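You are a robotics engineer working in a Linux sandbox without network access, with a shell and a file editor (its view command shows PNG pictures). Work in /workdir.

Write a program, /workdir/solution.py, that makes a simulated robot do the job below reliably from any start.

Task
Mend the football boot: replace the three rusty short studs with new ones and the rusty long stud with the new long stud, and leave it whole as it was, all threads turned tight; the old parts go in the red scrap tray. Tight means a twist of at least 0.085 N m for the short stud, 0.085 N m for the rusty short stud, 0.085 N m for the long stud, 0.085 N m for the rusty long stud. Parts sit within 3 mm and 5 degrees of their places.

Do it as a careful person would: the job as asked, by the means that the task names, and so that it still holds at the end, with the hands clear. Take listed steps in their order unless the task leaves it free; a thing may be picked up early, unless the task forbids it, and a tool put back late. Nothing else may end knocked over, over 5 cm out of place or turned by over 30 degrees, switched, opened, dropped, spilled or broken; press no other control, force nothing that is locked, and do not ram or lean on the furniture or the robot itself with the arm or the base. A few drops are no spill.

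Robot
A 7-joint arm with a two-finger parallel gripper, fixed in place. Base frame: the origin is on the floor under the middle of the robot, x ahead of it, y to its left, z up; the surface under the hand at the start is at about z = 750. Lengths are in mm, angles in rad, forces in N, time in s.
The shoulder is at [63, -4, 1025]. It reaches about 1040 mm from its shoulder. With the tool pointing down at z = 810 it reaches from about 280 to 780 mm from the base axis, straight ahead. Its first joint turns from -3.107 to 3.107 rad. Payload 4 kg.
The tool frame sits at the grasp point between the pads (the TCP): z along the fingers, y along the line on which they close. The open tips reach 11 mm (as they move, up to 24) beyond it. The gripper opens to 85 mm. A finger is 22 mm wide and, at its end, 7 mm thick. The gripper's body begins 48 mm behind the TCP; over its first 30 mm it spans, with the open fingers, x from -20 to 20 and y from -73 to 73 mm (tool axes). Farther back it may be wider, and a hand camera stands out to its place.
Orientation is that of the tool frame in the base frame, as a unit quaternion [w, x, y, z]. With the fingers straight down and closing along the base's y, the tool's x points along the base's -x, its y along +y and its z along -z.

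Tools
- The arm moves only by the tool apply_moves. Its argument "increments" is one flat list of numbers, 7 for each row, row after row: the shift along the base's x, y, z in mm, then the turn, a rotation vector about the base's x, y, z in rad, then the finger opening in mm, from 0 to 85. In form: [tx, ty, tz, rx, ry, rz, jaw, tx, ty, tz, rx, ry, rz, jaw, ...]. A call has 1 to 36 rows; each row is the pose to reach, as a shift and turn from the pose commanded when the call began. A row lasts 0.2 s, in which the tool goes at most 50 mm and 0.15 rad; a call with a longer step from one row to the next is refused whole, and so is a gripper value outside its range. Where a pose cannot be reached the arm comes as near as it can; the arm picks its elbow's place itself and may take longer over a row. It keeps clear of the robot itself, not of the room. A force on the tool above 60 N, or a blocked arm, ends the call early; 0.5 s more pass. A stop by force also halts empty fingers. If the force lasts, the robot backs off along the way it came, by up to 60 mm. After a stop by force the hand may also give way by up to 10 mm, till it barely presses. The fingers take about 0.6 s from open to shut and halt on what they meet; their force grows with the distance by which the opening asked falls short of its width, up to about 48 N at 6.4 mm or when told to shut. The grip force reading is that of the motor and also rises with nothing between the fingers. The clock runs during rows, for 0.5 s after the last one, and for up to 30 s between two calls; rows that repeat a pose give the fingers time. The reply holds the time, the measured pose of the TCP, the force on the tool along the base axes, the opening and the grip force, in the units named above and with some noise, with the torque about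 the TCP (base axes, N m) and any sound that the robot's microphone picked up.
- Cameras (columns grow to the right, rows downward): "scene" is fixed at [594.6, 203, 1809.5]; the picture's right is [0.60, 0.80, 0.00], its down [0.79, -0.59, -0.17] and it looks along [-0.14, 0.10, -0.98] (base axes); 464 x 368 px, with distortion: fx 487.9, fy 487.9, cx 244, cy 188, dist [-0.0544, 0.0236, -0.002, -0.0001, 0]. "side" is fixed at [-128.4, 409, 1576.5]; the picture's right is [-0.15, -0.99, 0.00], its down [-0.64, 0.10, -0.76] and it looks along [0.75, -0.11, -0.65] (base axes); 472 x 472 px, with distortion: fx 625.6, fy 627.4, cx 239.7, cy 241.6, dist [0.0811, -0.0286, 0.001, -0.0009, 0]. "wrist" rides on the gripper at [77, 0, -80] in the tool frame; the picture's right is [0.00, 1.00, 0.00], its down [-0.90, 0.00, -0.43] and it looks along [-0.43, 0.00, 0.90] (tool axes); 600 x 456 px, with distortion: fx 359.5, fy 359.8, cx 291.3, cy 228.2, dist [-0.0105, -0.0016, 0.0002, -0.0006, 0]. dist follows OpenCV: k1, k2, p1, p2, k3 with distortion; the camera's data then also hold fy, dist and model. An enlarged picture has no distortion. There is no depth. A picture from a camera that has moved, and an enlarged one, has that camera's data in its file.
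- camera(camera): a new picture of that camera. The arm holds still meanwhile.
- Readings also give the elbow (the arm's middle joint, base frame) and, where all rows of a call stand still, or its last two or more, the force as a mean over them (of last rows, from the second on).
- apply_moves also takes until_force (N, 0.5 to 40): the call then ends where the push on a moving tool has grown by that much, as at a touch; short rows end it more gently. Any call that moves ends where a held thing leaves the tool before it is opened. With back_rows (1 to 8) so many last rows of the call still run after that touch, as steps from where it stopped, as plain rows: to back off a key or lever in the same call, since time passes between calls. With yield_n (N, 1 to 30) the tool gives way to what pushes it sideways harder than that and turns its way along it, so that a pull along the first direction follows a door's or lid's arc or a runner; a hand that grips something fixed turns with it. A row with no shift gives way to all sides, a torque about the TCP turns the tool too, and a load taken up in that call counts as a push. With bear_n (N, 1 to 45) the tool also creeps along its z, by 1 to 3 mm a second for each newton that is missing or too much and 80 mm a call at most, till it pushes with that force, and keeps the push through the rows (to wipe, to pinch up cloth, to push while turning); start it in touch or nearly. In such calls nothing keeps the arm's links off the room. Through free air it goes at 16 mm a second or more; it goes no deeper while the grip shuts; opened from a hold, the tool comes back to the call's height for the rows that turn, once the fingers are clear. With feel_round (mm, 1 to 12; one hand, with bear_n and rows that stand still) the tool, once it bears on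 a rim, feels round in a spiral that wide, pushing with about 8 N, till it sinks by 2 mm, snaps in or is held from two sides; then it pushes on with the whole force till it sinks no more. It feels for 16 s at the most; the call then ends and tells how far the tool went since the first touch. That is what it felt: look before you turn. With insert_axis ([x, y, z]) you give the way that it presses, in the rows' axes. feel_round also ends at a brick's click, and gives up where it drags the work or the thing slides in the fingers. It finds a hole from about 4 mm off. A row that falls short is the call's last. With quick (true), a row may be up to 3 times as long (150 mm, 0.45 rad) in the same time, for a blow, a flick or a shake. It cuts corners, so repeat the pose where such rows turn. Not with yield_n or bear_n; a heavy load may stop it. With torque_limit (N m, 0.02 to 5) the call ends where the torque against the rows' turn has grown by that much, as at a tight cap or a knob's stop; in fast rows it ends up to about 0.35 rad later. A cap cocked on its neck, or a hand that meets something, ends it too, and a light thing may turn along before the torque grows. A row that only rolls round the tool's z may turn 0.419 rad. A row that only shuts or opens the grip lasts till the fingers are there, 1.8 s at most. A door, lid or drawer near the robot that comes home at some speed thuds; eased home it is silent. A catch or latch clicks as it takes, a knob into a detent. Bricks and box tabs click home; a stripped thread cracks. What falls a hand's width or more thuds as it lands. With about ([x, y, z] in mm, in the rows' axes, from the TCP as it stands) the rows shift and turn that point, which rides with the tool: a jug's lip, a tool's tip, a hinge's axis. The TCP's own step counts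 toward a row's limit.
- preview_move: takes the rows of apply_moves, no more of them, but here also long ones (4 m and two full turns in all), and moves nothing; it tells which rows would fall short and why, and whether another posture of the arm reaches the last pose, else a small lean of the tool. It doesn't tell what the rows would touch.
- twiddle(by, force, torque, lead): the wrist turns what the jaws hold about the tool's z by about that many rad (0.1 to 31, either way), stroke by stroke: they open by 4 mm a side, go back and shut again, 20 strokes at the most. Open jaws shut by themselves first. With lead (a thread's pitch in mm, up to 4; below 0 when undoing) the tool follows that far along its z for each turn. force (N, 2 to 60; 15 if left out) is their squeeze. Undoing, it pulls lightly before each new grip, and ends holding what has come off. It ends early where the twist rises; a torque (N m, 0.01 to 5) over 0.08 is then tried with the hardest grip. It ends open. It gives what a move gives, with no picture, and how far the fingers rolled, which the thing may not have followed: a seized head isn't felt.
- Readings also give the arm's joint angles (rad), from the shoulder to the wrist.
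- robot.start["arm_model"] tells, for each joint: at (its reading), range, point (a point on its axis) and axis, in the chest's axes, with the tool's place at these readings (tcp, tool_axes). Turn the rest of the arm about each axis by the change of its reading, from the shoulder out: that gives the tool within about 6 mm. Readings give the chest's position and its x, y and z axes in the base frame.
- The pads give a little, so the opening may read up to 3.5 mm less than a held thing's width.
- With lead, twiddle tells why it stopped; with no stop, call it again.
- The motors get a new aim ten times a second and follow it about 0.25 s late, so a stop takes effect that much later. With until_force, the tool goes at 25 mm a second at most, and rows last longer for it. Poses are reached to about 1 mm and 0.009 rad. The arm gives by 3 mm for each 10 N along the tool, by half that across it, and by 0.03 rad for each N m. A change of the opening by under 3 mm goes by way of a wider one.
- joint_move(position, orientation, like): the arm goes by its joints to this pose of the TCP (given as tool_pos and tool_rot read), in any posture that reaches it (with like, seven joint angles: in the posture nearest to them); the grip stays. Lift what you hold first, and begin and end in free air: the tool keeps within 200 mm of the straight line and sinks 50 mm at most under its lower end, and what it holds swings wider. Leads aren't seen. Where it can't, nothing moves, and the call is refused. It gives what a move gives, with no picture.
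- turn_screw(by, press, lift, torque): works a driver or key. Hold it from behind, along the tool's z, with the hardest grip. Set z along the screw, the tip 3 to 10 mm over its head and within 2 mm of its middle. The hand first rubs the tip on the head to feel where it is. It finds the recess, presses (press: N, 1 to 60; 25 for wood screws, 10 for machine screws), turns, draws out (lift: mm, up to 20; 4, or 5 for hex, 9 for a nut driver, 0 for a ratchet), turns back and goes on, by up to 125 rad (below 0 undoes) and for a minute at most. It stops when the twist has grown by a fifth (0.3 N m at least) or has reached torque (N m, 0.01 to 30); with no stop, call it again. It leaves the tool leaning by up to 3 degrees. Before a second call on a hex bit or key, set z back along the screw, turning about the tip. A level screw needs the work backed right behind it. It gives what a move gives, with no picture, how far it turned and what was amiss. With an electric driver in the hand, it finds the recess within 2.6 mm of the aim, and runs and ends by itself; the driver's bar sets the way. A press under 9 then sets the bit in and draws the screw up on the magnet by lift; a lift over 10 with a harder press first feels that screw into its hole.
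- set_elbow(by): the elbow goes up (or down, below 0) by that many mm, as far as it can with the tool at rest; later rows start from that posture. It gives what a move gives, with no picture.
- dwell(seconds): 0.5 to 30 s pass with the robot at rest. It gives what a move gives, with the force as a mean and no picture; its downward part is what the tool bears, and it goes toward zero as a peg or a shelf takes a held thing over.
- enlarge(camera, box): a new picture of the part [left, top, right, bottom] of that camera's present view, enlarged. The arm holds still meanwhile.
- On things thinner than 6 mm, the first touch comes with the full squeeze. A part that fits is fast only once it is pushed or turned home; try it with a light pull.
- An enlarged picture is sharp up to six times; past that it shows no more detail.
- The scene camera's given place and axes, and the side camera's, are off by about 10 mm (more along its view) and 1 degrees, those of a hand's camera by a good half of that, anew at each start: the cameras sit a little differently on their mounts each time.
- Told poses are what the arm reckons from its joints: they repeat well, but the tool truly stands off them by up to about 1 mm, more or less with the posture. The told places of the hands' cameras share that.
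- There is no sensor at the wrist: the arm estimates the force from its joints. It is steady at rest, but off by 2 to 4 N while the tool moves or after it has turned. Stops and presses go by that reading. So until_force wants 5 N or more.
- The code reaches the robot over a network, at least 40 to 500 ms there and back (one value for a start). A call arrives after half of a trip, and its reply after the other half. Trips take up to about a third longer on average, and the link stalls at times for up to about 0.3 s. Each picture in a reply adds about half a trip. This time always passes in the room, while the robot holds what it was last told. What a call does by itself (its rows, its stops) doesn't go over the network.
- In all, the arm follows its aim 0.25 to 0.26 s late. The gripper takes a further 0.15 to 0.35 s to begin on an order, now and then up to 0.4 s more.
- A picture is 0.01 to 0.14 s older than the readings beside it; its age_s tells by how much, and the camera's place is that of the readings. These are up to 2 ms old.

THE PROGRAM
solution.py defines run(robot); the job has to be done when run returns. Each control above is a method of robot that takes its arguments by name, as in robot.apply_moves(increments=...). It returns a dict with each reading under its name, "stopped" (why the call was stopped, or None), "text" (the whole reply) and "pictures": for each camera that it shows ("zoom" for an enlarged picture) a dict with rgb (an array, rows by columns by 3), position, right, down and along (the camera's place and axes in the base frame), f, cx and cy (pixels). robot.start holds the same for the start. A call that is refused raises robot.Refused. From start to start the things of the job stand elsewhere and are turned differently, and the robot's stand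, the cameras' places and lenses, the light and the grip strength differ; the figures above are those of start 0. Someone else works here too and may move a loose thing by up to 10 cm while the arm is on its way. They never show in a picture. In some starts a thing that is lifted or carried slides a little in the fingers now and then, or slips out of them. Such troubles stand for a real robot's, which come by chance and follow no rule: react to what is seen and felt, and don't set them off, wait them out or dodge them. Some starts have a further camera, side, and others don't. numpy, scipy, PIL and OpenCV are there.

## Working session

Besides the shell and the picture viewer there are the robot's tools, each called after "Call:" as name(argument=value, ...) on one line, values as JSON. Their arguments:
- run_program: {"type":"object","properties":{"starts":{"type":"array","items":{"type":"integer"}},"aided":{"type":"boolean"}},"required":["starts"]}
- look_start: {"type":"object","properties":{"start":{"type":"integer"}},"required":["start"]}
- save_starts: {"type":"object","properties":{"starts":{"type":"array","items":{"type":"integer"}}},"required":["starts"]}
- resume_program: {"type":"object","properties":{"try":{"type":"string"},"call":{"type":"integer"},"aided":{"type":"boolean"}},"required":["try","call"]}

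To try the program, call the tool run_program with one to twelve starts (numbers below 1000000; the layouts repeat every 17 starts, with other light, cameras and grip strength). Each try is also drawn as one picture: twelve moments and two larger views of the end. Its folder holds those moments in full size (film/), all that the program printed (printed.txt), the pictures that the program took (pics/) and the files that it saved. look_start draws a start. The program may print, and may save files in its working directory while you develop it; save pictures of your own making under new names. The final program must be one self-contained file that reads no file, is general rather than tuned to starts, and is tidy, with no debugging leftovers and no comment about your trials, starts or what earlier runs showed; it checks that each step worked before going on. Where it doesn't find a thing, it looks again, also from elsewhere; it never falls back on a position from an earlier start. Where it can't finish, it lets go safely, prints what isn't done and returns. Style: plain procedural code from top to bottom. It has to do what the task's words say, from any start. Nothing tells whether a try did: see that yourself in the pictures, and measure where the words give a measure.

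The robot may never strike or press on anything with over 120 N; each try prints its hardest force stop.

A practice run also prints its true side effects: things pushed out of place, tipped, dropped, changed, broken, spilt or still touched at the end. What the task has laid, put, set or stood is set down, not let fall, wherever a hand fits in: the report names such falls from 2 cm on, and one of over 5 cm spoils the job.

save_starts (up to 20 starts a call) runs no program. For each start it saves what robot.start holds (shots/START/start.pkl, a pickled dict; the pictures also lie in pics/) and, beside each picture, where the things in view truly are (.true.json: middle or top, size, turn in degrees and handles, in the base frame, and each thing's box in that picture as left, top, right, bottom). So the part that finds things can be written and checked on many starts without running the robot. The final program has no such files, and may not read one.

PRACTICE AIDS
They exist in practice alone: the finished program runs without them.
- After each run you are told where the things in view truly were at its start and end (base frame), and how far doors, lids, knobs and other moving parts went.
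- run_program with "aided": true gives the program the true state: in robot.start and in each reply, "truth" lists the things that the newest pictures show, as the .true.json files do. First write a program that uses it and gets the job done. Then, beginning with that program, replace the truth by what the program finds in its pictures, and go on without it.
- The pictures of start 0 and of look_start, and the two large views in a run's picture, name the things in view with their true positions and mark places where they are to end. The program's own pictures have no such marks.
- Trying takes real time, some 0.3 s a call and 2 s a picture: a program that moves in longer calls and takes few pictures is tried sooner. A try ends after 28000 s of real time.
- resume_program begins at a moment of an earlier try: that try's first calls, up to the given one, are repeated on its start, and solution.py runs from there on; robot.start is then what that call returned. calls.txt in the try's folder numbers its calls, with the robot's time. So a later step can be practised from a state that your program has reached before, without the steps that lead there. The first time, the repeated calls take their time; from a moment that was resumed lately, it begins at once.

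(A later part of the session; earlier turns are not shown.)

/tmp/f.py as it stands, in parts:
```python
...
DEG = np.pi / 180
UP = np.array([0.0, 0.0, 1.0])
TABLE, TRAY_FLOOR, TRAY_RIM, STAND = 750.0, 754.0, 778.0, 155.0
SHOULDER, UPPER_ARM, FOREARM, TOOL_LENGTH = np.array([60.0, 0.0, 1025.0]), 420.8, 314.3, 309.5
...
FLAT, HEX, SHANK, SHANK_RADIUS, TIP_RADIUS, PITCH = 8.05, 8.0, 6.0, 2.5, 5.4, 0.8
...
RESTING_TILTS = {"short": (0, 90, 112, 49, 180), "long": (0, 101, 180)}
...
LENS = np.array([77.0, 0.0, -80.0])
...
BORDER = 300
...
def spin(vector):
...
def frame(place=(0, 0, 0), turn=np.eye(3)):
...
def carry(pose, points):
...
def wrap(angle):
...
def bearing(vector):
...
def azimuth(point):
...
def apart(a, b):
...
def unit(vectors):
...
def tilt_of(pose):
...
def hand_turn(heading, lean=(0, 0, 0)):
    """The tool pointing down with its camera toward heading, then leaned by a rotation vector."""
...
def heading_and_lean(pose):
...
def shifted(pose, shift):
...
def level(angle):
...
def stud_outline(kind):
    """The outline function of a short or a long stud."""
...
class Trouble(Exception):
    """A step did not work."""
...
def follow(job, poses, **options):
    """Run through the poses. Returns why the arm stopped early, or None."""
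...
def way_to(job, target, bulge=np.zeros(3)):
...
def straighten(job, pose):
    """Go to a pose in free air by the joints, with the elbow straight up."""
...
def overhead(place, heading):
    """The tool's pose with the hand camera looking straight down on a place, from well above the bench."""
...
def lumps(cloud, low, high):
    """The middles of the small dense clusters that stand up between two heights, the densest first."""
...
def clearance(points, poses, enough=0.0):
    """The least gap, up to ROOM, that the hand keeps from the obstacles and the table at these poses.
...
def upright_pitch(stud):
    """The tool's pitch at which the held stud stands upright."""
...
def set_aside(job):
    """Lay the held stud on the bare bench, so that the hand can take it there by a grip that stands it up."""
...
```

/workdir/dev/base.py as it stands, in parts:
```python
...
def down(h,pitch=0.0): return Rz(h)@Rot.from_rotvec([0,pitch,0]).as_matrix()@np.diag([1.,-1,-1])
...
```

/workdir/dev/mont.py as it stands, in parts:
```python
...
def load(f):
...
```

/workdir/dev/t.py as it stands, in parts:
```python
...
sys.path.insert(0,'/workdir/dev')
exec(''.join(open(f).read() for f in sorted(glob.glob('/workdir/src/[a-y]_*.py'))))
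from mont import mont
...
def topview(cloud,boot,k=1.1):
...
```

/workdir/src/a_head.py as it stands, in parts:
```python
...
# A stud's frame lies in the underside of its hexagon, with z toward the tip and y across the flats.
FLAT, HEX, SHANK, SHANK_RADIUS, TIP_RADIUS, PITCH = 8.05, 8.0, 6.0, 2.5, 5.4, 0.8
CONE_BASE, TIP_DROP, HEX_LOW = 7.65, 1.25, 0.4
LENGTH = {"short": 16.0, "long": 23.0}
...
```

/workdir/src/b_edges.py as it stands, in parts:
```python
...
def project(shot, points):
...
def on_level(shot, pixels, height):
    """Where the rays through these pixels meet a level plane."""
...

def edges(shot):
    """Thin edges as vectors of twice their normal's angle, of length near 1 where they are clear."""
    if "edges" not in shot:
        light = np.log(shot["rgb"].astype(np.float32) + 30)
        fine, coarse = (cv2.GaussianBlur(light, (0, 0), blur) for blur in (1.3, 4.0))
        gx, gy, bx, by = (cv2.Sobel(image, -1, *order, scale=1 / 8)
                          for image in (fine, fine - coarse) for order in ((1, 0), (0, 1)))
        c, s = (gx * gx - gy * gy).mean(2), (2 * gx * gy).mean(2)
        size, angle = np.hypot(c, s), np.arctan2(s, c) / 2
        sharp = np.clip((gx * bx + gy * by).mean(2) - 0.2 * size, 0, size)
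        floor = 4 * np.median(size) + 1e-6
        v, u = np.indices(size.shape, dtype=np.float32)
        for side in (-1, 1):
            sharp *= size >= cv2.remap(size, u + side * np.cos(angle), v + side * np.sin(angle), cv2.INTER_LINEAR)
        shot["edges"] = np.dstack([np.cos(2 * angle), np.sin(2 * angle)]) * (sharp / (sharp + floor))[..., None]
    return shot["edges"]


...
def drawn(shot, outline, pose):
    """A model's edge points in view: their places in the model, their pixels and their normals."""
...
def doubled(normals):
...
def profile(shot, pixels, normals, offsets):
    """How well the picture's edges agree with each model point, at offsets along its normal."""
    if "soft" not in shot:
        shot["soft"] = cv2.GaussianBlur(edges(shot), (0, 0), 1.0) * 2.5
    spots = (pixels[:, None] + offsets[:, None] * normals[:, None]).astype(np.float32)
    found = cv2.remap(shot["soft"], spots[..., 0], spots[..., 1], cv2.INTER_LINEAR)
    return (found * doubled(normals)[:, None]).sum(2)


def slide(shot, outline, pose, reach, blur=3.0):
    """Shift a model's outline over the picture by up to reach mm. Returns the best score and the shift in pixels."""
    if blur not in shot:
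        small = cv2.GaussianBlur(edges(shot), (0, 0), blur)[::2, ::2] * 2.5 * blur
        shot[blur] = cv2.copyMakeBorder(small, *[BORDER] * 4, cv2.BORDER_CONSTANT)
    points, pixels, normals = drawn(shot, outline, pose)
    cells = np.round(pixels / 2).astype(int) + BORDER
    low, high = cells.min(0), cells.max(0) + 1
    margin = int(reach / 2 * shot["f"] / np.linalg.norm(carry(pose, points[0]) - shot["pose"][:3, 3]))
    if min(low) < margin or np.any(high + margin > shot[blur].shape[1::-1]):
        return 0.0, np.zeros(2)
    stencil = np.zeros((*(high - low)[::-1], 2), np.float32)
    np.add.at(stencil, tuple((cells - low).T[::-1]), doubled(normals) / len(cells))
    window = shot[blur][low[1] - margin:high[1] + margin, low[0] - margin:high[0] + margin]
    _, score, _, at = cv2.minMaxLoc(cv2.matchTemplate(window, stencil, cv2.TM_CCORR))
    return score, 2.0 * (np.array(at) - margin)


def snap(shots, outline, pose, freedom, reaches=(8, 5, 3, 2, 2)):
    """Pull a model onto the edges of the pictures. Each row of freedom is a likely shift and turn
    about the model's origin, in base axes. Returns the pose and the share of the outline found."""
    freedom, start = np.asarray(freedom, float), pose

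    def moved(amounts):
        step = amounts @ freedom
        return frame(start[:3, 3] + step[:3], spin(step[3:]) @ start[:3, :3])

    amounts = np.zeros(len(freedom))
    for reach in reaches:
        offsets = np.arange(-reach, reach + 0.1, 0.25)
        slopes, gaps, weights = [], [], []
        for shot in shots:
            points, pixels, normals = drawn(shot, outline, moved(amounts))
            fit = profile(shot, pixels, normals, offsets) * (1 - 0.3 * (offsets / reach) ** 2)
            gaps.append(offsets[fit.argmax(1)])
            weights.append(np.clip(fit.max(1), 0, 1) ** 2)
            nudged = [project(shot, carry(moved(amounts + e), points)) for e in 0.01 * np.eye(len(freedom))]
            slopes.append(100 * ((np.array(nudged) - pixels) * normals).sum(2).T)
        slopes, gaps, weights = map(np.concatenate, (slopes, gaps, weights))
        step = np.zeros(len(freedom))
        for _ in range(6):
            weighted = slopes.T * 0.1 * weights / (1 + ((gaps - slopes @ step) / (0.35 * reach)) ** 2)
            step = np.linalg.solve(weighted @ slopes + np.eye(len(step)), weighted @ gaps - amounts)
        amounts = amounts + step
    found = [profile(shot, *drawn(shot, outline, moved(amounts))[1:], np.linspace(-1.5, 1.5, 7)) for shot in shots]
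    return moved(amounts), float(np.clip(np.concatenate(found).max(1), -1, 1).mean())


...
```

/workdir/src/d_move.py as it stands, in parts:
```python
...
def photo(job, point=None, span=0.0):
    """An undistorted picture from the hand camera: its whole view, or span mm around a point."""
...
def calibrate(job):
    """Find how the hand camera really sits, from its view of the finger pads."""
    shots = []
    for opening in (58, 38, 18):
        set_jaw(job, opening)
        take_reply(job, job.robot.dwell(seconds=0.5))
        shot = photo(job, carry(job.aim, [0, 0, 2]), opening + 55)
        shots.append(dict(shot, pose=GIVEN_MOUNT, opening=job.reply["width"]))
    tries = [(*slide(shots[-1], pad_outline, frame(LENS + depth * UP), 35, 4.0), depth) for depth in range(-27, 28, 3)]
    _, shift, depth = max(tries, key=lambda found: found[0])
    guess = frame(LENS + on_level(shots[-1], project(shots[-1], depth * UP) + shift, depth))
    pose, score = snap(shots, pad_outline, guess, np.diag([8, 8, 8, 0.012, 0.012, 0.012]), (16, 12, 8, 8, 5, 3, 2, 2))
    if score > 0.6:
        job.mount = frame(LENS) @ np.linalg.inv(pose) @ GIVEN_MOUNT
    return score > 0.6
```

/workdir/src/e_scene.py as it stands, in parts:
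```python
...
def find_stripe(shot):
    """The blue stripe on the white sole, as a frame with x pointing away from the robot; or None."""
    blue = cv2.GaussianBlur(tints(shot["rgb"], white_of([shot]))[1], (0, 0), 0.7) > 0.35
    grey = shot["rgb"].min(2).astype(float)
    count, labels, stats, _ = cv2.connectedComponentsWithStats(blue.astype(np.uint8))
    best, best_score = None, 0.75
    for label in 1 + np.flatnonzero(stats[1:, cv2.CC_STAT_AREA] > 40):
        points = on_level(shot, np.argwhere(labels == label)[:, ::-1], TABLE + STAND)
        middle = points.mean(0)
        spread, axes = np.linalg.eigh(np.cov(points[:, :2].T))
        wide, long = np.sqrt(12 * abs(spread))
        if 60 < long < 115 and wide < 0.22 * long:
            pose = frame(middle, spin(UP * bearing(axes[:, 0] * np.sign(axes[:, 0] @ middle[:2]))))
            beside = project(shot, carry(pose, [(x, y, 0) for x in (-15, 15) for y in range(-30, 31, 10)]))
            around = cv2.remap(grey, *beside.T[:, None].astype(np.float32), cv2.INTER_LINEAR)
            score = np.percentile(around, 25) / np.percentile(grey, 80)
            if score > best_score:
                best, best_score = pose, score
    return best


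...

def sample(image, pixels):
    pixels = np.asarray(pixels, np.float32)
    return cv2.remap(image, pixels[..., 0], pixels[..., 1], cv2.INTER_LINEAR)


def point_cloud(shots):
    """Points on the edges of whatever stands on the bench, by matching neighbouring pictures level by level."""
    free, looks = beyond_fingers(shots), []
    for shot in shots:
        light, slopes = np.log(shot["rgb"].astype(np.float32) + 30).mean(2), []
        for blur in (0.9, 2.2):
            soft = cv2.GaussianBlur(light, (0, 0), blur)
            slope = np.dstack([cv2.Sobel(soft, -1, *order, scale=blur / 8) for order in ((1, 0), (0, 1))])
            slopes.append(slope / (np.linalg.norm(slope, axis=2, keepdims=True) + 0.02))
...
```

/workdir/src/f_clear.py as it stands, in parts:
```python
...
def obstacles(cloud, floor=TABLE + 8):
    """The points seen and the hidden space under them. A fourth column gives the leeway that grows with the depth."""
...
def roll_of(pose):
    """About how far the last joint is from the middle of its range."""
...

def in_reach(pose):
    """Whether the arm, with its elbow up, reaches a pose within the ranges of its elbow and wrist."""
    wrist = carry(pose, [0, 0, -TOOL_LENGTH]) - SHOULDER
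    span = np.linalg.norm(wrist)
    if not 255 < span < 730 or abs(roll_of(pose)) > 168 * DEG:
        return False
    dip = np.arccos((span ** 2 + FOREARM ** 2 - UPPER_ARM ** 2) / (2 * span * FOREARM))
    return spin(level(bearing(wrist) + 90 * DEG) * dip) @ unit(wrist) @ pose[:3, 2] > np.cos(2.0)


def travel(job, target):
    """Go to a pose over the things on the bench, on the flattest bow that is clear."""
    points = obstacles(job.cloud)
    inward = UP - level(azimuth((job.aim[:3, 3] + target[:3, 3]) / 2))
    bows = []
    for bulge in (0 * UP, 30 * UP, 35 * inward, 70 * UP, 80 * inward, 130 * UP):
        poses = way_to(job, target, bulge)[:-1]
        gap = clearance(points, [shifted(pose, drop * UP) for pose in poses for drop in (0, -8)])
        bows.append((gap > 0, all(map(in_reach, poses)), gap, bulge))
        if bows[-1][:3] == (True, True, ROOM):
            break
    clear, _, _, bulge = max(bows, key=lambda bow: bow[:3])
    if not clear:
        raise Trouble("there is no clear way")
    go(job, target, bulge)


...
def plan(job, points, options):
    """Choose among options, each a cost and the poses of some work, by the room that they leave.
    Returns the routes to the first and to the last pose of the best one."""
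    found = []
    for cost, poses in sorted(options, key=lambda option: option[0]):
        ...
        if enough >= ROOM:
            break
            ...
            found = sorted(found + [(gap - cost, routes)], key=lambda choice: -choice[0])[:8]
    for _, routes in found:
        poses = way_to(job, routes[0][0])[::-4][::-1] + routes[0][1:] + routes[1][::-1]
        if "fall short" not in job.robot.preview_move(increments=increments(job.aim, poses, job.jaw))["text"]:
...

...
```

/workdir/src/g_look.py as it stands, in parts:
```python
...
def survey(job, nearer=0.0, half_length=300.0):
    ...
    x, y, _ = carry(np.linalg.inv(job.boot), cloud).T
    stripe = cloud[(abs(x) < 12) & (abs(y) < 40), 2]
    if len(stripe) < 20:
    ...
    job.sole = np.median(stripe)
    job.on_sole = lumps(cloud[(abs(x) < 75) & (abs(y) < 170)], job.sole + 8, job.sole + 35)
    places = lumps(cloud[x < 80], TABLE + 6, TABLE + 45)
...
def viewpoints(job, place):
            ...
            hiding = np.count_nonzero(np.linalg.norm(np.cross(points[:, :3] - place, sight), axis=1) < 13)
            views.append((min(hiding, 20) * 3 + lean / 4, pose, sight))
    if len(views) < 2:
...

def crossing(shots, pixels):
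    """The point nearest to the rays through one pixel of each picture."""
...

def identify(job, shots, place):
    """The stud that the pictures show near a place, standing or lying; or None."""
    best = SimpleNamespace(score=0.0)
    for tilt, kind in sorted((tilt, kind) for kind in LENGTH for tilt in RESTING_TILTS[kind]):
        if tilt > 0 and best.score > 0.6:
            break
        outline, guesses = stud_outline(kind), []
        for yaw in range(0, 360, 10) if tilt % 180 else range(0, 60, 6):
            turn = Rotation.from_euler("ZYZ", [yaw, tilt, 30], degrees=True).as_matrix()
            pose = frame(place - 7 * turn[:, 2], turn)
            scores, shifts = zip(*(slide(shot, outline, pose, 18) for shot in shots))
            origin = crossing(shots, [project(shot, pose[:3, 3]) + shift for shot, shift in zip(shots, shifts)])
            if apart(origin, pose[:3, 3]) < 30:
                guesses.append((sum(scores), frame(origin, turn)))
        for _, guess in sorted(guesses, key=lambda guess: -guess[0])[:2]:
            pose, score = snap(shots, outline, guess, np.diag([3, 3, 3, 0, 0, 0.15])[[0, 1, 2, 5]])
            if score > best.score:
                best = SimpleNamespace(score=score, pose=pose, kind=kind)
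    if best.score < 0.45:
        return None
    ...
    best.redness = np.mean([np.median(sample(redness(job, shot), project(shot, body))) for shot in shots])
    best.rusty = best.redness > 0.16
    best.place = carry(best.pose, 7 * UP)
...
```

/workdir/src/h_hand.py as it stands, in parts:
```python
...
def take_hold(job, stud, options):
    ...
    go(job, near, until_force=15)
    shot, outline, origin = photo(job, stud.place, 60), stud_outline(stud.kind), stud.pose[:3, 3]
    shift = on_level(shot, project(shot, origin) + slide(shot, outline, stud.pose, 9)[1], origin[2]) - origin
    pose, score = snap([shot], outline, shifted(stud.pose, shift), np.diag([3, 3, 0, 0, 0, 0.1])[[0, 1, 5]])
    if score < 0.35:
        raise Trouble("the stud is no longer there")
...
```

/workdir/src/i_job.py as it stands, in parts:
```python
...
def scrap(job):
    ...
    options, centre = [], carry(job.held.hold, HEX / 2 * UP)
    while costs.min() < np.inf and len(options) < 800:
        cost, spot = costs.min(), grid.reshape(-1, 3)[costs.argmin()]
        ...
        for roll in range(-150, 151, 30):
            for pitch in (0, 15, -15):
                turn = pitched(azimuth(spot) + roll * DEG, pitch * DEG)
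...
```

```bash
cd /workdir && python3 - <<'E'
def sub(f,a,b):
    f='/workdir/src/'+f; s=open(f).read(); assert s.count(a)==1,(f,a,s.count(a)); open(f,'w').write(s.replace(a,b))
def swap(f,start,end,new):
    f='/workdir/src/'+f; s=open(f).read(); i=s.index(start); j=s.index(end,i) if end else len(s); open(f,'w').write(s[:i]+new+s[j:])
swap('b_edges.py','def slide(','def snap(','''def lattice(reach, rise=0.0):
    """Shifts of up to reach mm on the level and rise mm up or down, as the pixels of a picture."""
    across = np.arange(-reach, reach + 0.1, 0.6)
    return np.stack(np.meshgrid(across, across, np.arange(-rise, rise + 0.1, 1.5)), -1).reshape(len(across), -1, 3)


def slide(shots, outline, pose, shifts, blur=3.0):
    """Try a model's outline on the pictures at each of the shifts. Returns the best score and its pose."""
    scores = 0
    for shot in shots:
        if blur not in shot:
            small = cv2.GaussianBlur(edges(shot), (0, 0), blur)[::2, ::2] * 2.5 * blur
            shot[blur] = cv2.copyMakeBorder(small, *[BORDER] * 4, cv2.BORDER_CONSTANT)
        _, pixels, normals = drawn(shot, outline, pose)
        cells = np.round(pixels / 2).astype(int) + BORDER
        low, high = cells.min(0), cells.max(0) + 1
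        moves = (project(shot, pose[:3, 3] + shifts) - project(shot, pose[:3, 3])) / 2
        margin = int(abs(moves).max()) + 1
        if min(low) >= margin and all(high + margin <= shot[blur].shape[1::-1]):
            stencil = np.zeros((*(high - low)[::-1], 2), np.float32)
            np.add.at(stencil, tuple((cells - low).T[::-1]), doubled(normals) / len(cells))
            window = shot[blur][low[1] - margin:high[1] + margin, low[0] - margin:high[0] + margin]
            scores += sample(cv2.matchTemplate(window, stencil, cv2.TM_CCORR), moves + margin)
    return np.max(scores), shifted(pose, shifts.reshape(-1, 3)[np.argmax(scores)])


''')
swap('e_scene.py','def sample(','def point_cloud(','')
sub('b_edges.py','def edges(shot):','''def sample(image, pixels):
    pixels = np.asarray(pixels, np.float32)
    return cv2.remap(image, pixels[..., 0], pixels[..., 1], cv2.INTER_LINEAR)


def edges(shot):''')
sub('b_edges.py','''    spots = (pixels[:, None] + offsets[:, None] * normals[:, None]).astype(np.float32)
    found = cv2.remap(shot["soft"], spots[..., 0], spots[..., 1], cv2.INTER_LINEAR)
''','''    found = sample(shot["soft"], pixels[:, None] + offsets[:, None] * normals[:, None])
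''')
sub('e_scene.py','''            around = cv2.remap(grey, *beside.T[:, None].astype(np.float32), cv2.INTER_LINEAR)
            score = np.percentile(around, 25)''','''            score = np.percentile(sample(grey, beside[None]), 25)''')
sub('e_scene.py','count, labels, stats, _ =','_, labels, stats, _ =')
sub('d_move.py','''    tries = [(*slide(shots[-1], pad_outline, frame(LENS + depth * UP), 35, 4.0), depth) for depth in range(-27, 28, 3)]
    _, shift, depth = max(tries, key=lambda found: found[0])
    guess = frame(LENS + on_level(shots[-1], project(shots[-1], depth * UP) + shift, depth))
''','''    tries = [slide(shots[-1:], pad_outline, frame(LENS + depth * UP), lattice(35), 4.0) for depth in range(-27, 28, 3)]
    _, guess = max(tries, key=lambda found: found[0])
''')
sub('h_hand.py','''    shot, outline, origin = photo(job, stud.place, 60), stud_outline(stud.kind), stud.pose[:3, 3]
    shift = on_level(shot, project(shot, origin) + slide(shot, outline, stud.pose, 9)[1], origin[2]) - origin
    pose, score = snap([shot], outline, shifted(stud.pose, shift), np.diag([3, 3, 0, 0, 0, 0.1])[[0, 1, 5]])
''','''    shots, outline = [photo(job, stud.place, 60)], stud_outline(stud.kind)
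    _, guess = slide(shots, outline, stud.pose, lattice(9))
    pose, score = snap(shots, outline, guess, np.diag([3, 3, 0, 0, 0, 0.1])[[0, 1, 5]])
''')
swap('g_look.py','def crossing(','    if best.score < 0.45','''def identify(job, shots, place):
    """The stud that the pictures show near a place, standing or lying; or None."""
    best, shifts = SimpleNamespace(score=0.0, weight=-np.inf), lattice(17, 10.5)
    for tilt, kind in sorted((tilt, kind) for kind in LENGTH for tilt in RESTING_TILTS[kind]):
        if tilt > 0 and best.score > 0.58:
            break
        outline, guesses = stud_outline(kind), []
        for yaw in range(0, 360, 10) if tilt % 180 else range(0, 60, 6):
            turn = Rotation.from_euler("ZYZ", [yaw, tilt, 30], degrees=True).as_matrix()
            guesses.append(slide(shots, outline, frame(place - 7 * turn[:, 2], turn), shifts))
        guesses = [guess for _, guess in sorted(guesses, key=lambda guess: -guess[0])[:2]]
        if tilt == 0 and best.score > 0:
            guesses.append(best.pose)
        for guess in guesses:
            pose, score = snap(shots, outline, guess, np.diag([3, 3, 3, 0, 0, 0.15])[[0, 1, 2, 5]])
            weight = (score - 0.3) * sum(len(outline(shot, pose)[0]) for shot in shots)
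            if weight > best.weight:
                best = SimpleNamespace(score=score, weight=weight, pose=pose, kind=kind)
''')
E
cat > dev/t21.py <<'E'
exec(open('/workdir/dev/t.py').read())
import time,os
from multiprocessing import Pool
cv2.setNumThreads(1)
def one(f):
    d=pickle.load(open(f,'rb')); job=SimpleNamespace(white=d['white']); t=time.process_time()
    r=identify(job,d['shots'],d['place'])
    return f,d['place'],d['truth'],r,time.process_time()-t
if __name__=='__main__':
    fs=sorted(f for p in sys.argv[1:] for f in glob.glob('/workdir/runs/%s/id*.pkl'%p))
    with Pool(2) as p: res=p.map(one,fs,4)
    pickle.dump(res,open('/workdir/my/idres.pkl','wb'))
E
cat > dev/t22.py <<'E'
exec(open('/workdir/dev/t.py').read())
res=pickle.load(open('/workdir/my/idres.pkl','rb')); ok=[]; errs=[]; none=0
for f,place,truth,r,t in res:
    n=f.split('runs/')[1][:-4]; near=[x for x in truth if np.linalg.norm((x['centre']-place)[:2])<18]
    if r is None:
        if near: print('MISS',n,place.round(),[(x['name'],x['centre'],x['tilt']) for x in near])
        else: none+=1
        continue
    c=carry(r.pose,[0,0,(LENGTH[r.kind]-SHANK)/2]); x=min(truth,key=lambda x:apart(x['centre'],c),default=None)
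    name='rusty '*int(r.rusty)+r.kind+' stud'
    if x is None or x['name']!=name or apart(x['centre'],c)>3.5 or abs(x['tilt']-tilt_of(r.pose)/DEG)>8:
        print('BAD ',n,name,c.round(),'tilt %.0f sc %.2f red %.2f'%(tilt_of(r.pose)/DEG,r.score,r.redness),x and (x['name'],x['centre'],x['tilt']))
    else: ok.append((r.score,r.rusty,r.redness,r.in_tray,x['tilt'],c[2])); errs.append(c-x['centre'])
ok=np.array(ok,float); print(len(ok),'ok',none,'true none; score pct',np.percentile(ok[:,0],[0,2,10,50]).round(2),'err sd',np.std(errs,0).round(2),'cpu',np.percentile([r[4] for r in res],[10,50,90]).round(1))
for ru in (0,1):
    for tr in (0,1):
        k=(ok[:,1]==ru)&(ok[:,3]==tr)
        if k.any(): print('rusty',ru,'tray',tr,k.sum(),'red',ok[k,2].min().round(2),ok[k,2].max().round(2),'score',ok[k,0].min().round(2),'lying',(ok[k,4]>10).sum())
E
time OMP_NUM_THREADS=1 OPENBLAS_NUM_THREADS=1 timeout 560 python3 dev/t21.py '016_start3' '016_start14' '016_start11' '016_start12' '016_start7'; python3 dev/t22.py
```

```text
BAD  016_start11/id006 rusty short stud [709. -36. 914.] tilt 0 sc 0.46 red 0.27 ('rusty short stud', [707.0, -36.0, 918.0], 0)
BAD  016_start12/id002 short stud [699.  -6. 919.] tilt 0 sc 0.58 red -0.01 ('long stud', [699.0, -6.0, 922.0], 0)
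BAD  016_start14/id008 rusty long stud [658.  92. 926.] tilt 0 sc 0.47 red 0.27 ('rusty long stud', [656.0, 94.0, 922.0], 0)
BAD  016_start3/id004 rusty short stud [632. 298. 917.] tilt 180 sc 0.55 red 0.28 ('rusty short stud', [631.0, 298.0, 918.0], 0)
BAD  016_start3/id007 rusty short stud [504. 354. 918.] tilt 0 sc 0.53 red 0.28 ('rusty long stud', [504.0, 354.0, 922.0], 0)
BAD  016_start3/id012 rusty short stud [665. 257. 916.] tilt 180 sc 0.56 red 0.27 ('rusty short stud', [664.0, 257.0, 918.0], 0)
BAD  016_start3/id014 rusty short stud [504. 354. 918.] tilt 0 sc 0.52 red 0.28 ('rusty long stud', [504.0, 354.0, 922.0], 0)
BAD  016_start3/id021 rusty short stud [504. 354. 918.] tilt 0 sc 0.51 red 0.28 ('rusty long stud', [504.0, 354.0, 922.0], 0)
BAD  016_start3/id027 rusty short stud [632. 225. 917.] tilt 180 sc 0.59 red 0.28 ('rusty short stud', [631.0, 224.0, 918.0], 0)
BAD  016_start3/id028 rusty short stud [504. 354. 919.] tilt 0 sc 0.51 red 0.28 ('rusty long stud', [504.0, 354.0, 922.0], 0)
BAD  016_start3/id029 rusty short stud [634. 299. 913.] tilt 0 sc 0.47 red 0.28 ('rusty short stud', [631.0, 298.0, 918.0], 0)
BAD  016_start3/id042 rusty short stud [664. 257. 917.] tilt 180 sc 0.57 red 0.27 ('rusty short stud', [664.0, 257.0, 918.0], 0)
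BAD  016_start3/id055 rusty short stud [634. 225. 914.] tilt 0 sc 0.50 red 0.28 ('rusty short stud', [631.0, 224.0, 918.0], 0)
111 ok 138 true none; score pct [0.51 0.55 0.6  0.64] err sd [0.57 0.38 0.57] cpu [0.4 2.2 2.6]
rusty 0 tray 0 57 red -0.01 0.13 score 0.55 lying 1
rusty 1 tray 0 42 red 0.27 0.28 score 0.51 lying 0
rusty 1 tray 1 12 red 0.28 0.31 score 0.62 lying 5
real	3m34.105s
user	6m56.298s
sys	0m3.439s
```

```bash
cd /workdir && cat > dev/t23.py <<'E'
exec(open('/workdir/dev/t.py').read())
for f in sys.argv[1:]:
    d=pickle.load(open('/workdir/runs/016_start'+f+'.pkl','rb')); shots=d['shots']; x=d['truth'][0]
    k='long' if 'long' in x['name'] else 'short'; o=stud_outline(k)
    T=frame(np.array(x['centre'])-UP*(LENGTH[k]-6)/2,spin((x['yaw']+30)*DEG*UP))
    T,sc=snap(shots,o,slide(shots,o,T,lattice(1.8,1.5))[1],np.diag([3,3,3,0,0,.15])[[0,1,2,5]])
    print(f,k,'true snap %.2f'%sc,'other kind %.2f'%snap(shots,stud_outline('short' if k=='long' else 'long'),T,np.diag([3,3,3,0,0,.15])[[0,1,2,5]])[1],'dz from place',(T[2,3]+7-d['place'][2]).round(1))
    for blur in (3.,4.5):
        g=[slide(shots,o,frame(d['place']-7*UP,spin(UP*y*DEG)),lattice(17,10.5),blur) for y in range(0,60,5)]
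        g.sort(key=lambda a:-a[0])
        print('   blur',blur,'true %.2f'%slide(shots,o,T,lattice(.6),blur)[0],' | '.join('%.2f %s %d'%(s,(p-T)[:3,3].round().astype(int),wrap(6*(bearing(p[:3,0])-bearing(T[:3,0])))/6/DEG) for s,p in g[:5]))
E
python3 dev/t23.py 11/id006 12/id002 14/id008 3/id004 3/id007 3/id029
```

```text
11/id006 short true snap 0.55 other kind 0.44 dz from place -0.0
   blur 3.0 true 1.25 1.19 [ 3  0 -4] 0 | 1.16 [ 3  0 -4] 4 | 1.14 [ 3  0 -4] -5 | 1.09 [ 3  0 -4] 9 | 1.09 [ 3  0 -4] -10
   blur 4.5 true 1.47 1.47 [ 3  0 -4] 0 | 1.46 [ 3  0 -4] 4 | 1.45 [ 3  0 -4] -5 | 1.42 [ 3  0 -4] 9 | 1.40 [ 3  0 -4] -10
12/id002 long true snap 0.62 other kind 0.58 dz from place -4.7
   blur 3.0 true 1.50 1.27 [-3  0  5] 0 | 1.27 [-3  0  5] 5 | 1.21 [-3  0  5] 10 | 1.19 [-3  0  5] -4 | 1.16 [-3  0  3] 15
   blur 4.5 true 1.79 1.69 [-2  0  3] 5 | 1.68 [-3  0  5] 0 | 1.65 [-2  0  3] 10 | 1.62 [-2  0  3] -4 | 1.59 [-2  0  3] 15
14/id008 long true snap 0.63 other kind 0.55 dz from place -1.3
   blur 3.0 true 1.42 1.35 [ 2 -1  4] -4 | 1.34 [ 2 -1  4] 0 | 1.20 [ 2 -1  4] -9 | 1.19 [ 2 -1  4] 5 | 1.11 [ 2 -1  4] 10
   blur 4.5 true 1.60 1.68 [ 2 -1  4] -4 | 1.65 [ 2 -1  4] 0 | 1.56 [ 2 -1  4] -9 | 1.54 [ 2 -2  4] 5 | 1.47 [ 2 -2  4] 10
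3/id004 short true snap 0.62 other kind 0.50 dz from place 0.3
   blur 3.0 true 1.41 1.30 [ 2  1 -5] 0 | 1.29 [ 2  1 -5] 4 | 1.18 [ 2  1 -5] -5 | 1.13 [ 2  1 -5] 9 | 1.07 [ 2  1 -5] -10
   blur 4.5 true 1.56 1.60 [ 2  1 -5] 0 | 1.60 [ 2  1 -5] 4 | 1.52 [ 2  1 -5] -5 | 1.43 [ 2  1 -5] 9 | 1.41 [ 2  1 -5] -10
3/id007 long true snap 0.61 other kind 0.53 dz from place -2.8
   blur 3.0 true 1.36 1.24 [ 2  1 -5] 0 | 1.21 [ 2  1 -5] 5 | 1.17 [ 2  1 -5] -4 | 1.16 [ 2  1 -5] 10 | 1.09 [ 2  1 -5] 15
   blur 4.5 true 1.53 1.54 [ 2  1 -5] 0 | 1.53 [ 2  1 -5] 5 | 1.50 [ 2  1 -5] 10 | 1.49 [ 2  1 -5] -4 | 1.43 [ 2  1 -5] 15
3/id029 short true snap 0.61 other kind 0.49 dz from place -0.6
   blur 3.0 true 1.37 1.32 [ 2  1 -4] 0 | 1.27 [ 2  1 -4] 5 | 1.19 [ 2  1 -4] -4 | 1.16 [ 2  2 -5] 10 | 1.06 [ 2  1 -5] -9
   blur 4.5 true 1.55 1.60 [ 2  1 -4] 0 | 1.57 [ 2  2 -5] 5 | 1.52 [ 2  1 -4] -4 | 1.47 [ 2  2 -5] 10 | 1.40 [ 2  1 -5] -9
```

```bash
cd /workdir && cat > dev/ed.py <<'E'
def sub(f,a,b):
    f='/workdir/src/'+f; s=open(f).read(); assert s.count(a)==1,(f,a,s.count(a)); open(f,'w').write(s.replace(a,b))
def swap(f,start,end,new):
    f='/workdir/src/'+f; s=open(f).read(); i=s.index(start); j=s.index(end,i) if end else len(s); open(f,'w').write(s[:i]+new+s[j:])
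E
python3 - <<'E'
exec(open('/workdir/dev/ed.py').read())
swap('b_edges.py','def lattice(','    for shot in shots:\n        if blur','''def slide(shots, outline, pose, reach, rise=0.0, blur=3.0):
    """Try a model's outline on the pictures, shifted by up to reach mm on the level and rise mm up or down.
    Returns the best score and its pose for each height."""
    across, heights = np.arange(-reach, reach + 0.1, 0.6), np.arange(-rise, rise + 0.1, 1.5)
    shifts = np.stack(np.meshgrid(heights, across, across, indexing="ij")[::-1], -1).reshape(len(heights), -1, 3)
    scores = np.zeros(shifts.shape[:2])
''')
sub('b_edges.py','    return np.max(scores), shifted(pose, shifts.reshape(-1, 3)[np.argmax(scores)])','    return [(row.max(), shifted(pose, shift[row.argmax()])) for row, shift in zip(scores, shifts)]')
sub('d_move.py','frame(LENS + depth * UP), lattice(35), 4.0) for','frame(LENS + depth * UP), 35, blur=4.0)[0] for')
sub('h_hand.py','_, guess = slide(shots, outline, stud.pose, lattice(9))','_, guess = slide(shots, outline, stud.pose, 9)[0]')
swap('g_look.py','    best, shifts = ','    if best.score < 0.45','''    best = SimpleNamespace(score=0.0, weight=-np.inf)
    for tilt, kind in sorted((tilt, kind) for kind in LENGTH for tilt in RESTING_TILTS[kind]):
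        if tilt > 0 and best.score > 0.58:
            break
        outline, guesses = stud_outline(kind), []
        for yaw in range(0, 360, 10) if tilt % 180 else range(0, 60, 6):
            turn = Rotation.from_euler("ZYZ", [yaw, tilt, 30], degrees=True).as_matrix()
            guesses += slide(shots, outline, frame(place - 7 * turn[:, 2], turn), 17, 10.5)
        for _ in range(4):
            _, guess = max(guesses, key=lambda guess: guess[0])
            guesses = [other for other in guesses if apart(other[1][:3, 3], guess[:3, 3]) > 2.5]
            pose, score = snap(shots, outline, guess, np.diag([3, 3, 3, 0, 0, 0.15])[[0, 1, 2, 5]])
            weight = (score - 0.3) * sum(len(outline(shot, pose)[0]) for shot in shots)
            if weight > best.weight:
                best = SimpleNamespace(score=score, weight=weight, pose=pose, kind=kind)
''')
sub('a_head.py','8.05, 8.0, 6.0, 2.5, 5.4, 0.8','8.05, 8.0, 6.0, 2.5, 5.3, 0.8')
sub('a_head.py','7.65, 1.25, 0.4','7.65, 1.1, 0.4')
E
time OMP_NUM_THREADS=1 OPENBLAS_NUM_THREADS=1 timeout 570 python3 dev/t21.py '016_start3' '016_start14' '016_start11' '016_start12' '016_start7'; python3 dev/t22.py
```

```text
124 ok 138 true none; score pct [0.52 0.55 0.6  0.63] err sd [0.57 0.38 0.56] cpu [0.4 2.5 3. ]
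rusty 0 tray 0 58 red -0.01 0.13 score 0.55 lying 1
rusty 1 tray 0 54 red 0.27 0.28 score 0.52 lying 0
rusty 1 tray 1 12 red 0.28 0.31 score 0.62 lying 5
real	3m57.372s
user	7m42.431s
sys	0m3.315s
```

```bash
cd /workdir && cat > dev/t24.py <<'E'
exec(open('/workdir/dev/t.py').read())
ims=[]
for f in sys.argv[1:]:
    d=pickle.load(open('/workdir/runs/'+f+'.pkl','rb')); print(f,d['boot'][:3,3].round(),round(bearing(d['boot'][:3,0])/DEG),d['sole'],d['tray'].round())
    im=topview(d['cloud'],d['boot'],.8); cv2.circle(im,(320,176),4,(255,255,255),-1); ims.append(im)
cv2.imwrite('/workdir/my/m.png',np.hstack(ims))
E
python3 dev/t24.py 016_start6/map001 016_start14/map001; grep "survey sole" runs/016_start6/log.txt | cut -c1-50
```

```text
016_start6/map001 [ 610. -135.  905.] -2 761.2652010554822 [ 538. -301.  778.]
016_start14/map001 [673.  40. 905.] -1 905.6011823425661 [ 655. -170.  778.]
    >> survey sole 761.27 tray [538.49, -300.91, 7
    >> survey sole 761.6 tray [538.49, -300.91, 77
    >> survey sole 761.3 tray [538.49, -302.91, 77
    >> survey sole 761.5 tray [536.49, -300.91, 77
    >> survey sole 761.35 tray [538.49, -300.91, 7
    >> survey sole 905.53 tray [538.5, -301.09, 77
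```

View /workdir/my/m.png

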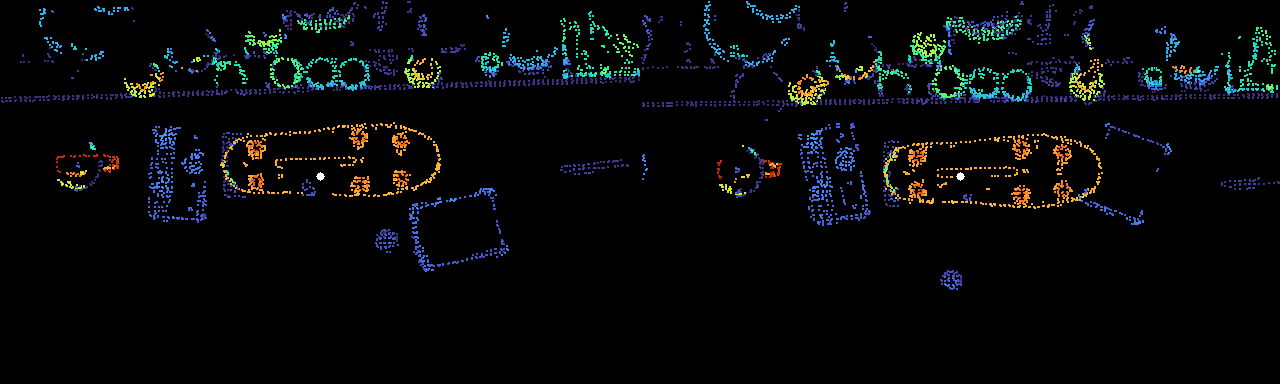

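```bash
cd /workdir && python3 - <<'E'
exec(open('/workdir/dev/ed.py').read())
swap('g_look.py','    stripe = cloud[','    job.on_sole =','''    top = cloud[(abs(x) < 75) & (abs(y) < 170) & (cloud[:, 2] > TABLE + STAND / 2)]
    if len(top) < 200:
        raise Trouble("the boot is not where it seemed to be")
    job.sole = 2.0 * np.bincount((top[:, 2] / 2).round().astype(int)).argmax()
''')
sub('g_look.py','lumps(cloud[(abs(x) < 75) & (abs(y) < 170)], job.sole + 8','lumps(top, job.sole + 8')
swap('f_clear.py','def in_reach(','def travel(','''def arm_shape(pose):
    """With the elbow up: the wrist's distance from the shoulder, and the directions of the upper arm and forearm."""
    wrist = carry(pose, [0, 0, -TOOL_LENGTH]) - SHOULDER
    span = np.linalg.norm(wrist)
    rise = np.arccos(np.clip((span ** 2 + UPPER_ARM ** 2 - FOREARM ** 2) / (2 * span * UPPER_ARM), -1, 1))
    upper = spin(level(bearing(wrist) - 90 * DEG) * rise) @ unit(wrist)
    return span, upper, unit(wrist - UPPER_ARM * upper)


def in_reach(pose):
    """Whether the arm, with its elbow up, reaches a pose within the ranges of its elbow and wrist."""
    span, _, forearm = arm_shape(pose)
    return 255 < span < 730 and abs(roll_of(pose)) < 168 * DEG and forearm @ pose[:3, 2] > np.cos(2.0)


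def awkward(pose):
    """Whether the upper arm leans back or the wrist is straight; there the elbow tends to swing round."""
    _, upper, forearm = arm_shape(pose)
    return upper @ level(azimuth(pose[:3, 3])) < 0.15 or forearm @ pose[:3, 2] > np.cos(0.25)


def mind_elbow(job):
    """If the elbow has swung round, bring it back, high over the bench."""
    if abs(job.reply["joint angles"][2]) > 1.4:
        toward = azimuth(job.aim[:3, 3])
        high = frame(SHOULDER + 460 * level(toward) + 70 * UP, hand_turn(toward))
        follow(job, way_to(job, high))
        straighten(job, high)


''')
sub('f_clear.py','''    points = obstacles(job.cloud)
    inward''','''    mind_elbow(job)
    points = obstacles(job.cloud)
    inward''')
sub('f_clear.py','''    for _, routes in found:
''','''    mind_elbow(job)
    for _, routes in found:
''')
sub('g_look.py','min(hiding, 20) * 3 + lean / 4,','min(hiding, 20) * 3 + lean / 4 + 20 * awkward(pose),')
sub('i_job.py','for pitch in (0, 15, -15):','for pitch in (0, 15, -15, 30, -30, 45):')
sub('i_job.py','len(options) < 800','len(options) < 1600')
E
grep ">>" runs/016_start11/log.txt | grep -v survey | tail -28 | head -12 | cut -c1-250;  grep ">>" runs/016_start3/log.txt | grep -B12 -A3 "nowhere" | cut -c1-220;  grep ">>" runs/016_start3/log.txt | grep  "bring short" | tr -d '\n'
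```

```text
    >> identify id007 [656.29, 94.86, 922.6] long True 0.58 0.28 [656.41, 94.3, 913.37] tilt 0.0 TRUTH rusty long stud err [0.4, 0.3, -0.1] yaw 0.0(30) tilt 0(0) cpu 1.88
    >> identify id008 [700.98, -87.86, 920.37] short True 0.51 0.27 [700.99, -87.73, 913.08] tilt 0.0 TRUTH rusty short stud err [-0.0, 0.3, 0.1] yaw 0.0(30) tilt 0(0) cpu 1.82
    >> plan [700.99, -87.73, 940.22] roll -81.83 pitch 0.0 far [700.99, -87.73, 975.55] gap 10.68 cpu 0.02
    >> close009 moved [-0.05, -0.25, 0.0] score 0.71 width 15.9 TRUTH rusty short stud err [-0.1, 0.0, 0.1] yaw 0.0(30) tilt 0(0)
    >> hold010 [-0.54, 0.0, 27.21] -> [-0.54, 0.0, 27.21] pitch -0.16 -> -0.16 best 0.45 TRUTH rusty short stud err [0.5, -0.2, -0.4] yaw -111.0(-81) tilt 1(1)
    >> plan [674.58, -205.93, 787.21] roll -29.97 pitch 0.0 far [674.58, -205.93, 975.55] gap 12.0 cpu 0.96
    >> hold011 [-0.54, 0.0, 27.21] -> [-0.54, 0.0, 27.21] pitch -0.16 -> -0.16 best 0.54 TRUTH rusty short stud err [0.1, -0.4, 2.1] yaw 41.0(71) tilt 0(0)
    >> bring short 1.99
    >> identify id012 [700.98, -87.86, 920.37] None [] cpu 2.02
    >> identify id013 [700.98, -87.86, 920.37] None [] cpu 1.99
    >> identify id014 [596.67, 134.35, 761.95] short False 0.57 -0.0 [591.46, 134.2, 759.48] tilt 112.0 TRUTH short stud err [0.1, -0.4, -1.4] yaw -110.0(115) tilt 112(112) cpu 1.78
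    >> plan [587.58, 134.73, 775.62] roll -22.12 pitch 40.0 far [587.58, 134.73, 975.55] gap 11.57 cpu 0.19
    >> identify id134 [357.83, 530.48, 854.13] None [] cpu 1.75
    >> identify id135 [357.83, 530.48, 854.13] None [] cpu 1.83
    >> identify id136 [364.37, 534.4, 766.32] None [] cpu 1.69
    >> identify id137 [364.37, 534.4, 766.32] None [] cpu 1.5
    >> identify id138 [284.77, 623.92, 779.97] None [] cpu 1.52
    >> identify id139 [284.77, 623.92, 779.97] None [] cpu 1.77
    >> identify id140 [752.64, 167.45, 766.59] short True 0.65 0.28 [753.97, 168.49, 759.99] tilt 0.0 TRUTH rusty short stud err [-0.0, 0.5, -0.0] yaw 73.0(44) tilt 0(0) cpu 0.3
    >> identify id141 [468.59, 479.54, 781.03] long False 0.58 0.12 [470.17, 482.47, 770.27] tilt 0.0 TRUTH long stud err [0.2, 0.5, 0.8] yaw -50.0(40) tilt 0(0) cpu 1.66
    >> identify id142 [741.62, 218.49, 765.91] None [] cpu 1.58
    >> identify id143 [741.62, 218.49, 765.91] None [] cpu 1.55
    >> identify id144 [795.99, 167.49, 769.38] None [] cpu 1.6
    >> identify id145 [795.99, 167.49, 769.38] None [] cpu 1.74
    >> TROUBLE ('the stud that is wanted is nowhere in sight',)
    >> survey sole 905.61 tray [735.94, 152.33, 778.0] on sole 6 spots [[737.0, 290.0, 875.0], [491.0, 538.0, 888.0], [727.0, 418.0, 816.0], [638.0, 459.0, 840.0], [471.0, 480.0, 781.0], [744.0, 129.0, 767.0], [753.0, 16
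    >> identify id147 [504.32, 354.38, 920.4] long True 0.59 0.28 [504.07, 354.43, 913.48] tilt 0.0 TRUTH rusty long stud err [0.1, 0.4, -0.0] yaw 45.0(75) tilt 0(0) cpu 2.13
    >> plan [504.07, 354.43, 940.45] roll -23.55 pitch 0.0 far [504.07, 354.43, 975.61] gap 12.0 cpu 0.02
    >> bring short 1.98    >> bring short -0.26    >> bring short 0.75    >> bring short 0.14    >> bring short 0.87    >> bring short -0.2    >> bring short 1.1    >> bring short -0.94
```

```bash
cd /workdir && sed -i 's/best.redness > 0.16/best.redness > 0.2/' src/g_look.py; grep ">>" runs/016_start11/log.txt | grep -A3 "close015" | cut -c1-250; cat > dev/t25.py <<'E'
exec(open('/workdir/dev/t.py').read())
class R:
    Refused=Exception
    def preview_move(s,increments): return dict(text='ok')
def fake(d):
    return SimpleNamespace(robot=R(),boot=d['boot'],cloud=d['cloud'],sole=906.,jaw=28,aim=overhead(d['boot'][:3,3],bearing(d['boot'][:3,0])),reply={'joint angles':[0]*7},spots=[])
if __name__=='__main__':
    d=pickle.load(open('/workdir/runs/016_start11/map001.pkl','rb')); h=pickle.load(open('/workdir/runs/016_start11/hold016.pkl','rb'))
    job=fake(d); job.held=SimpleNamespace(hold=h['after'],kind='short'); print(h['after'].round(2),upright_pitch(job.held)/DEG)
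    def bring(job,points,options):
        print(len(options))
        for c,poses in sorted(options,key=lambda o:o[0])[:400:25]:
            print(round(c,2),[(p[:3,3].round().tolist(),round(roll_of(p)/DEG),round(heading_and_lean(p)[1]@level(heading_and_lean(p)[0]-90*DEG)/DEG),bool(in_reach(p)),round(clearance(points,[p]),1)) for p in poses],round(tilt_of(poses[0]@job.held.hold)/DEG))
        raise SystemExit
    set_aside(job)
E
python3 dev/t25.py
```

```text
    >> close015 moved [0.07, 0.42, 0.0] score 0.59 width 18.4 TRUTH short stud err [0.1, 1.0, -1.4] yaw -110.0(115) tilt 112(112)
    >> hold016 [-7.08, 0.0, 14.21] -> [-7.08, 0.0, 14.21] pitch 152.23 -> 152.23 best 0.47 TRUTH short stud err [0.1, 0.5, -1.0] yaw -110.0(115) tilt 112(112)
    >> TROUBLE ('the hand finds no room',)
    >> survey sole 905.56 tray [674.24, -213.49, 778.0] on sole 5 spots [[674.0, -205.0, 769.0], [715.0, 219.0, 781.0], [658.0, 219.0, 779.0], [682.0, 182.0, 779.0], [730.0, -242.0, 767.0], [622.0, 174.0, 767.0], [633.0, -240.0, 770.0], [616.0, 204.0
[[-0.76  0.45  0.47 -7.08]
 [-0.5  -0.86  0.    0.  ]
 [ 0.4  -0.23  0.88 14.21]
 [ 0.    0.    0.    1.  ]] 152.2261202920888
528
1.09 [([487.0, -143.0, 771.0], 0, 62, False, np.float64(6.7)), ([516.0, -152.0, 772.0], 180, 63, False, np.float64(-43.6))] 90
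1.35 [([487.0, -150.0, 771.0], 31, 62, True, np.float64(6.7)), ([516.0, -144.0, 772.0], -151, 63, False, np.float64(-43.6))] 90
1.35 [([529.0, 19.0, 771.0], -31, 62, True, np.float64(6.7)), ([555.0, 5.0, 772.0], 151, 63, False, np.float64(-48.1))] 90
1.61 [([491.0, -117.0, 771.0], 61, 62, True, np.float64(6.7)), ([512.0, -95.0, 772.0], -122, 63, True, np.float64(-49.0))] 90
1.61 [([533.0, 64.0, 771.0], -61, 62, True, np.float64(6.7)), ([550.0, 39.0, 772.0], 122, 63, True, np.float64(-45.6))] 90
1.87 [([498.0, -80.0, 771.0], 92, 62, True, np.float64(6.7)), ([503.0, -50.0, 772.0], -92, 63, True, np.float64(7.1))] 90
1.87 [([538.0, 106.0, 771.0], -92, 62, True, np.float64(5.5)), ([544.0, 76.0, 772.0], 92, 63, True, np.float64(7.1))] 90
2.06 [([513.0, 137.0, 745.0], 0, -118, False, np.float64(-217.3)), ([484.0, 128.0, 772.0], 0, 63, False, np.float64(7.1))] 90
2.13 [([507.0, 25.0, 771.0], -121, 62, True, np.float64(-20.4)), ([492.0, -2.0, 772.0], 62, 63, True, np.float64(7.1))] 90
2.13 [([550.0, 124.0, 771.0], 121, 62, True, np.float64(-47.1)), ([528.0, 145.0, 772.0], -62, 63, True, np.float64(7.1))] 90
2.32 [([513.0, 48.0, 745.0], -29, -118, False, np.float64(-217.3)), ([485.0, 60.0, 772.0], -31, 63, True, np.float64(7.1))] 90
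2.32 [([549.0, 183.0, 745.0], 29, -118, False, np.float64(-217.3)), ([530.0, 160.0, 772.0], 31, 63, True, np.float64(7.1))] 90
2.4 [([510.0, 102.0, 771.0], -151, 62, False, np.float64(-40.3)), ([488.0, 82.0, 772.0], 31, 63, True, np.float64(7.1))] 90
2.4 [([589.0, -157.0, 771.0], 151, 62, False, np.float64(-12.3)), ([568.0, -135.0, 772.0], -31, 63, True, np.float64(7.1))] 90
2.58 [([510.0, 124.0, 745.0], -59, -118, False, np.float64(-217.3)), ([488.0, 145.0, 772.0], -62, 63, True, np.float64(7.1))] 90
2.58 [([589.0, -97.0, 745.0], 59, -118, False, np.float64(-217.3)), ([568.0, -120.0, 772.0], 62, 63, True, np.float64(7.1))] 90
```

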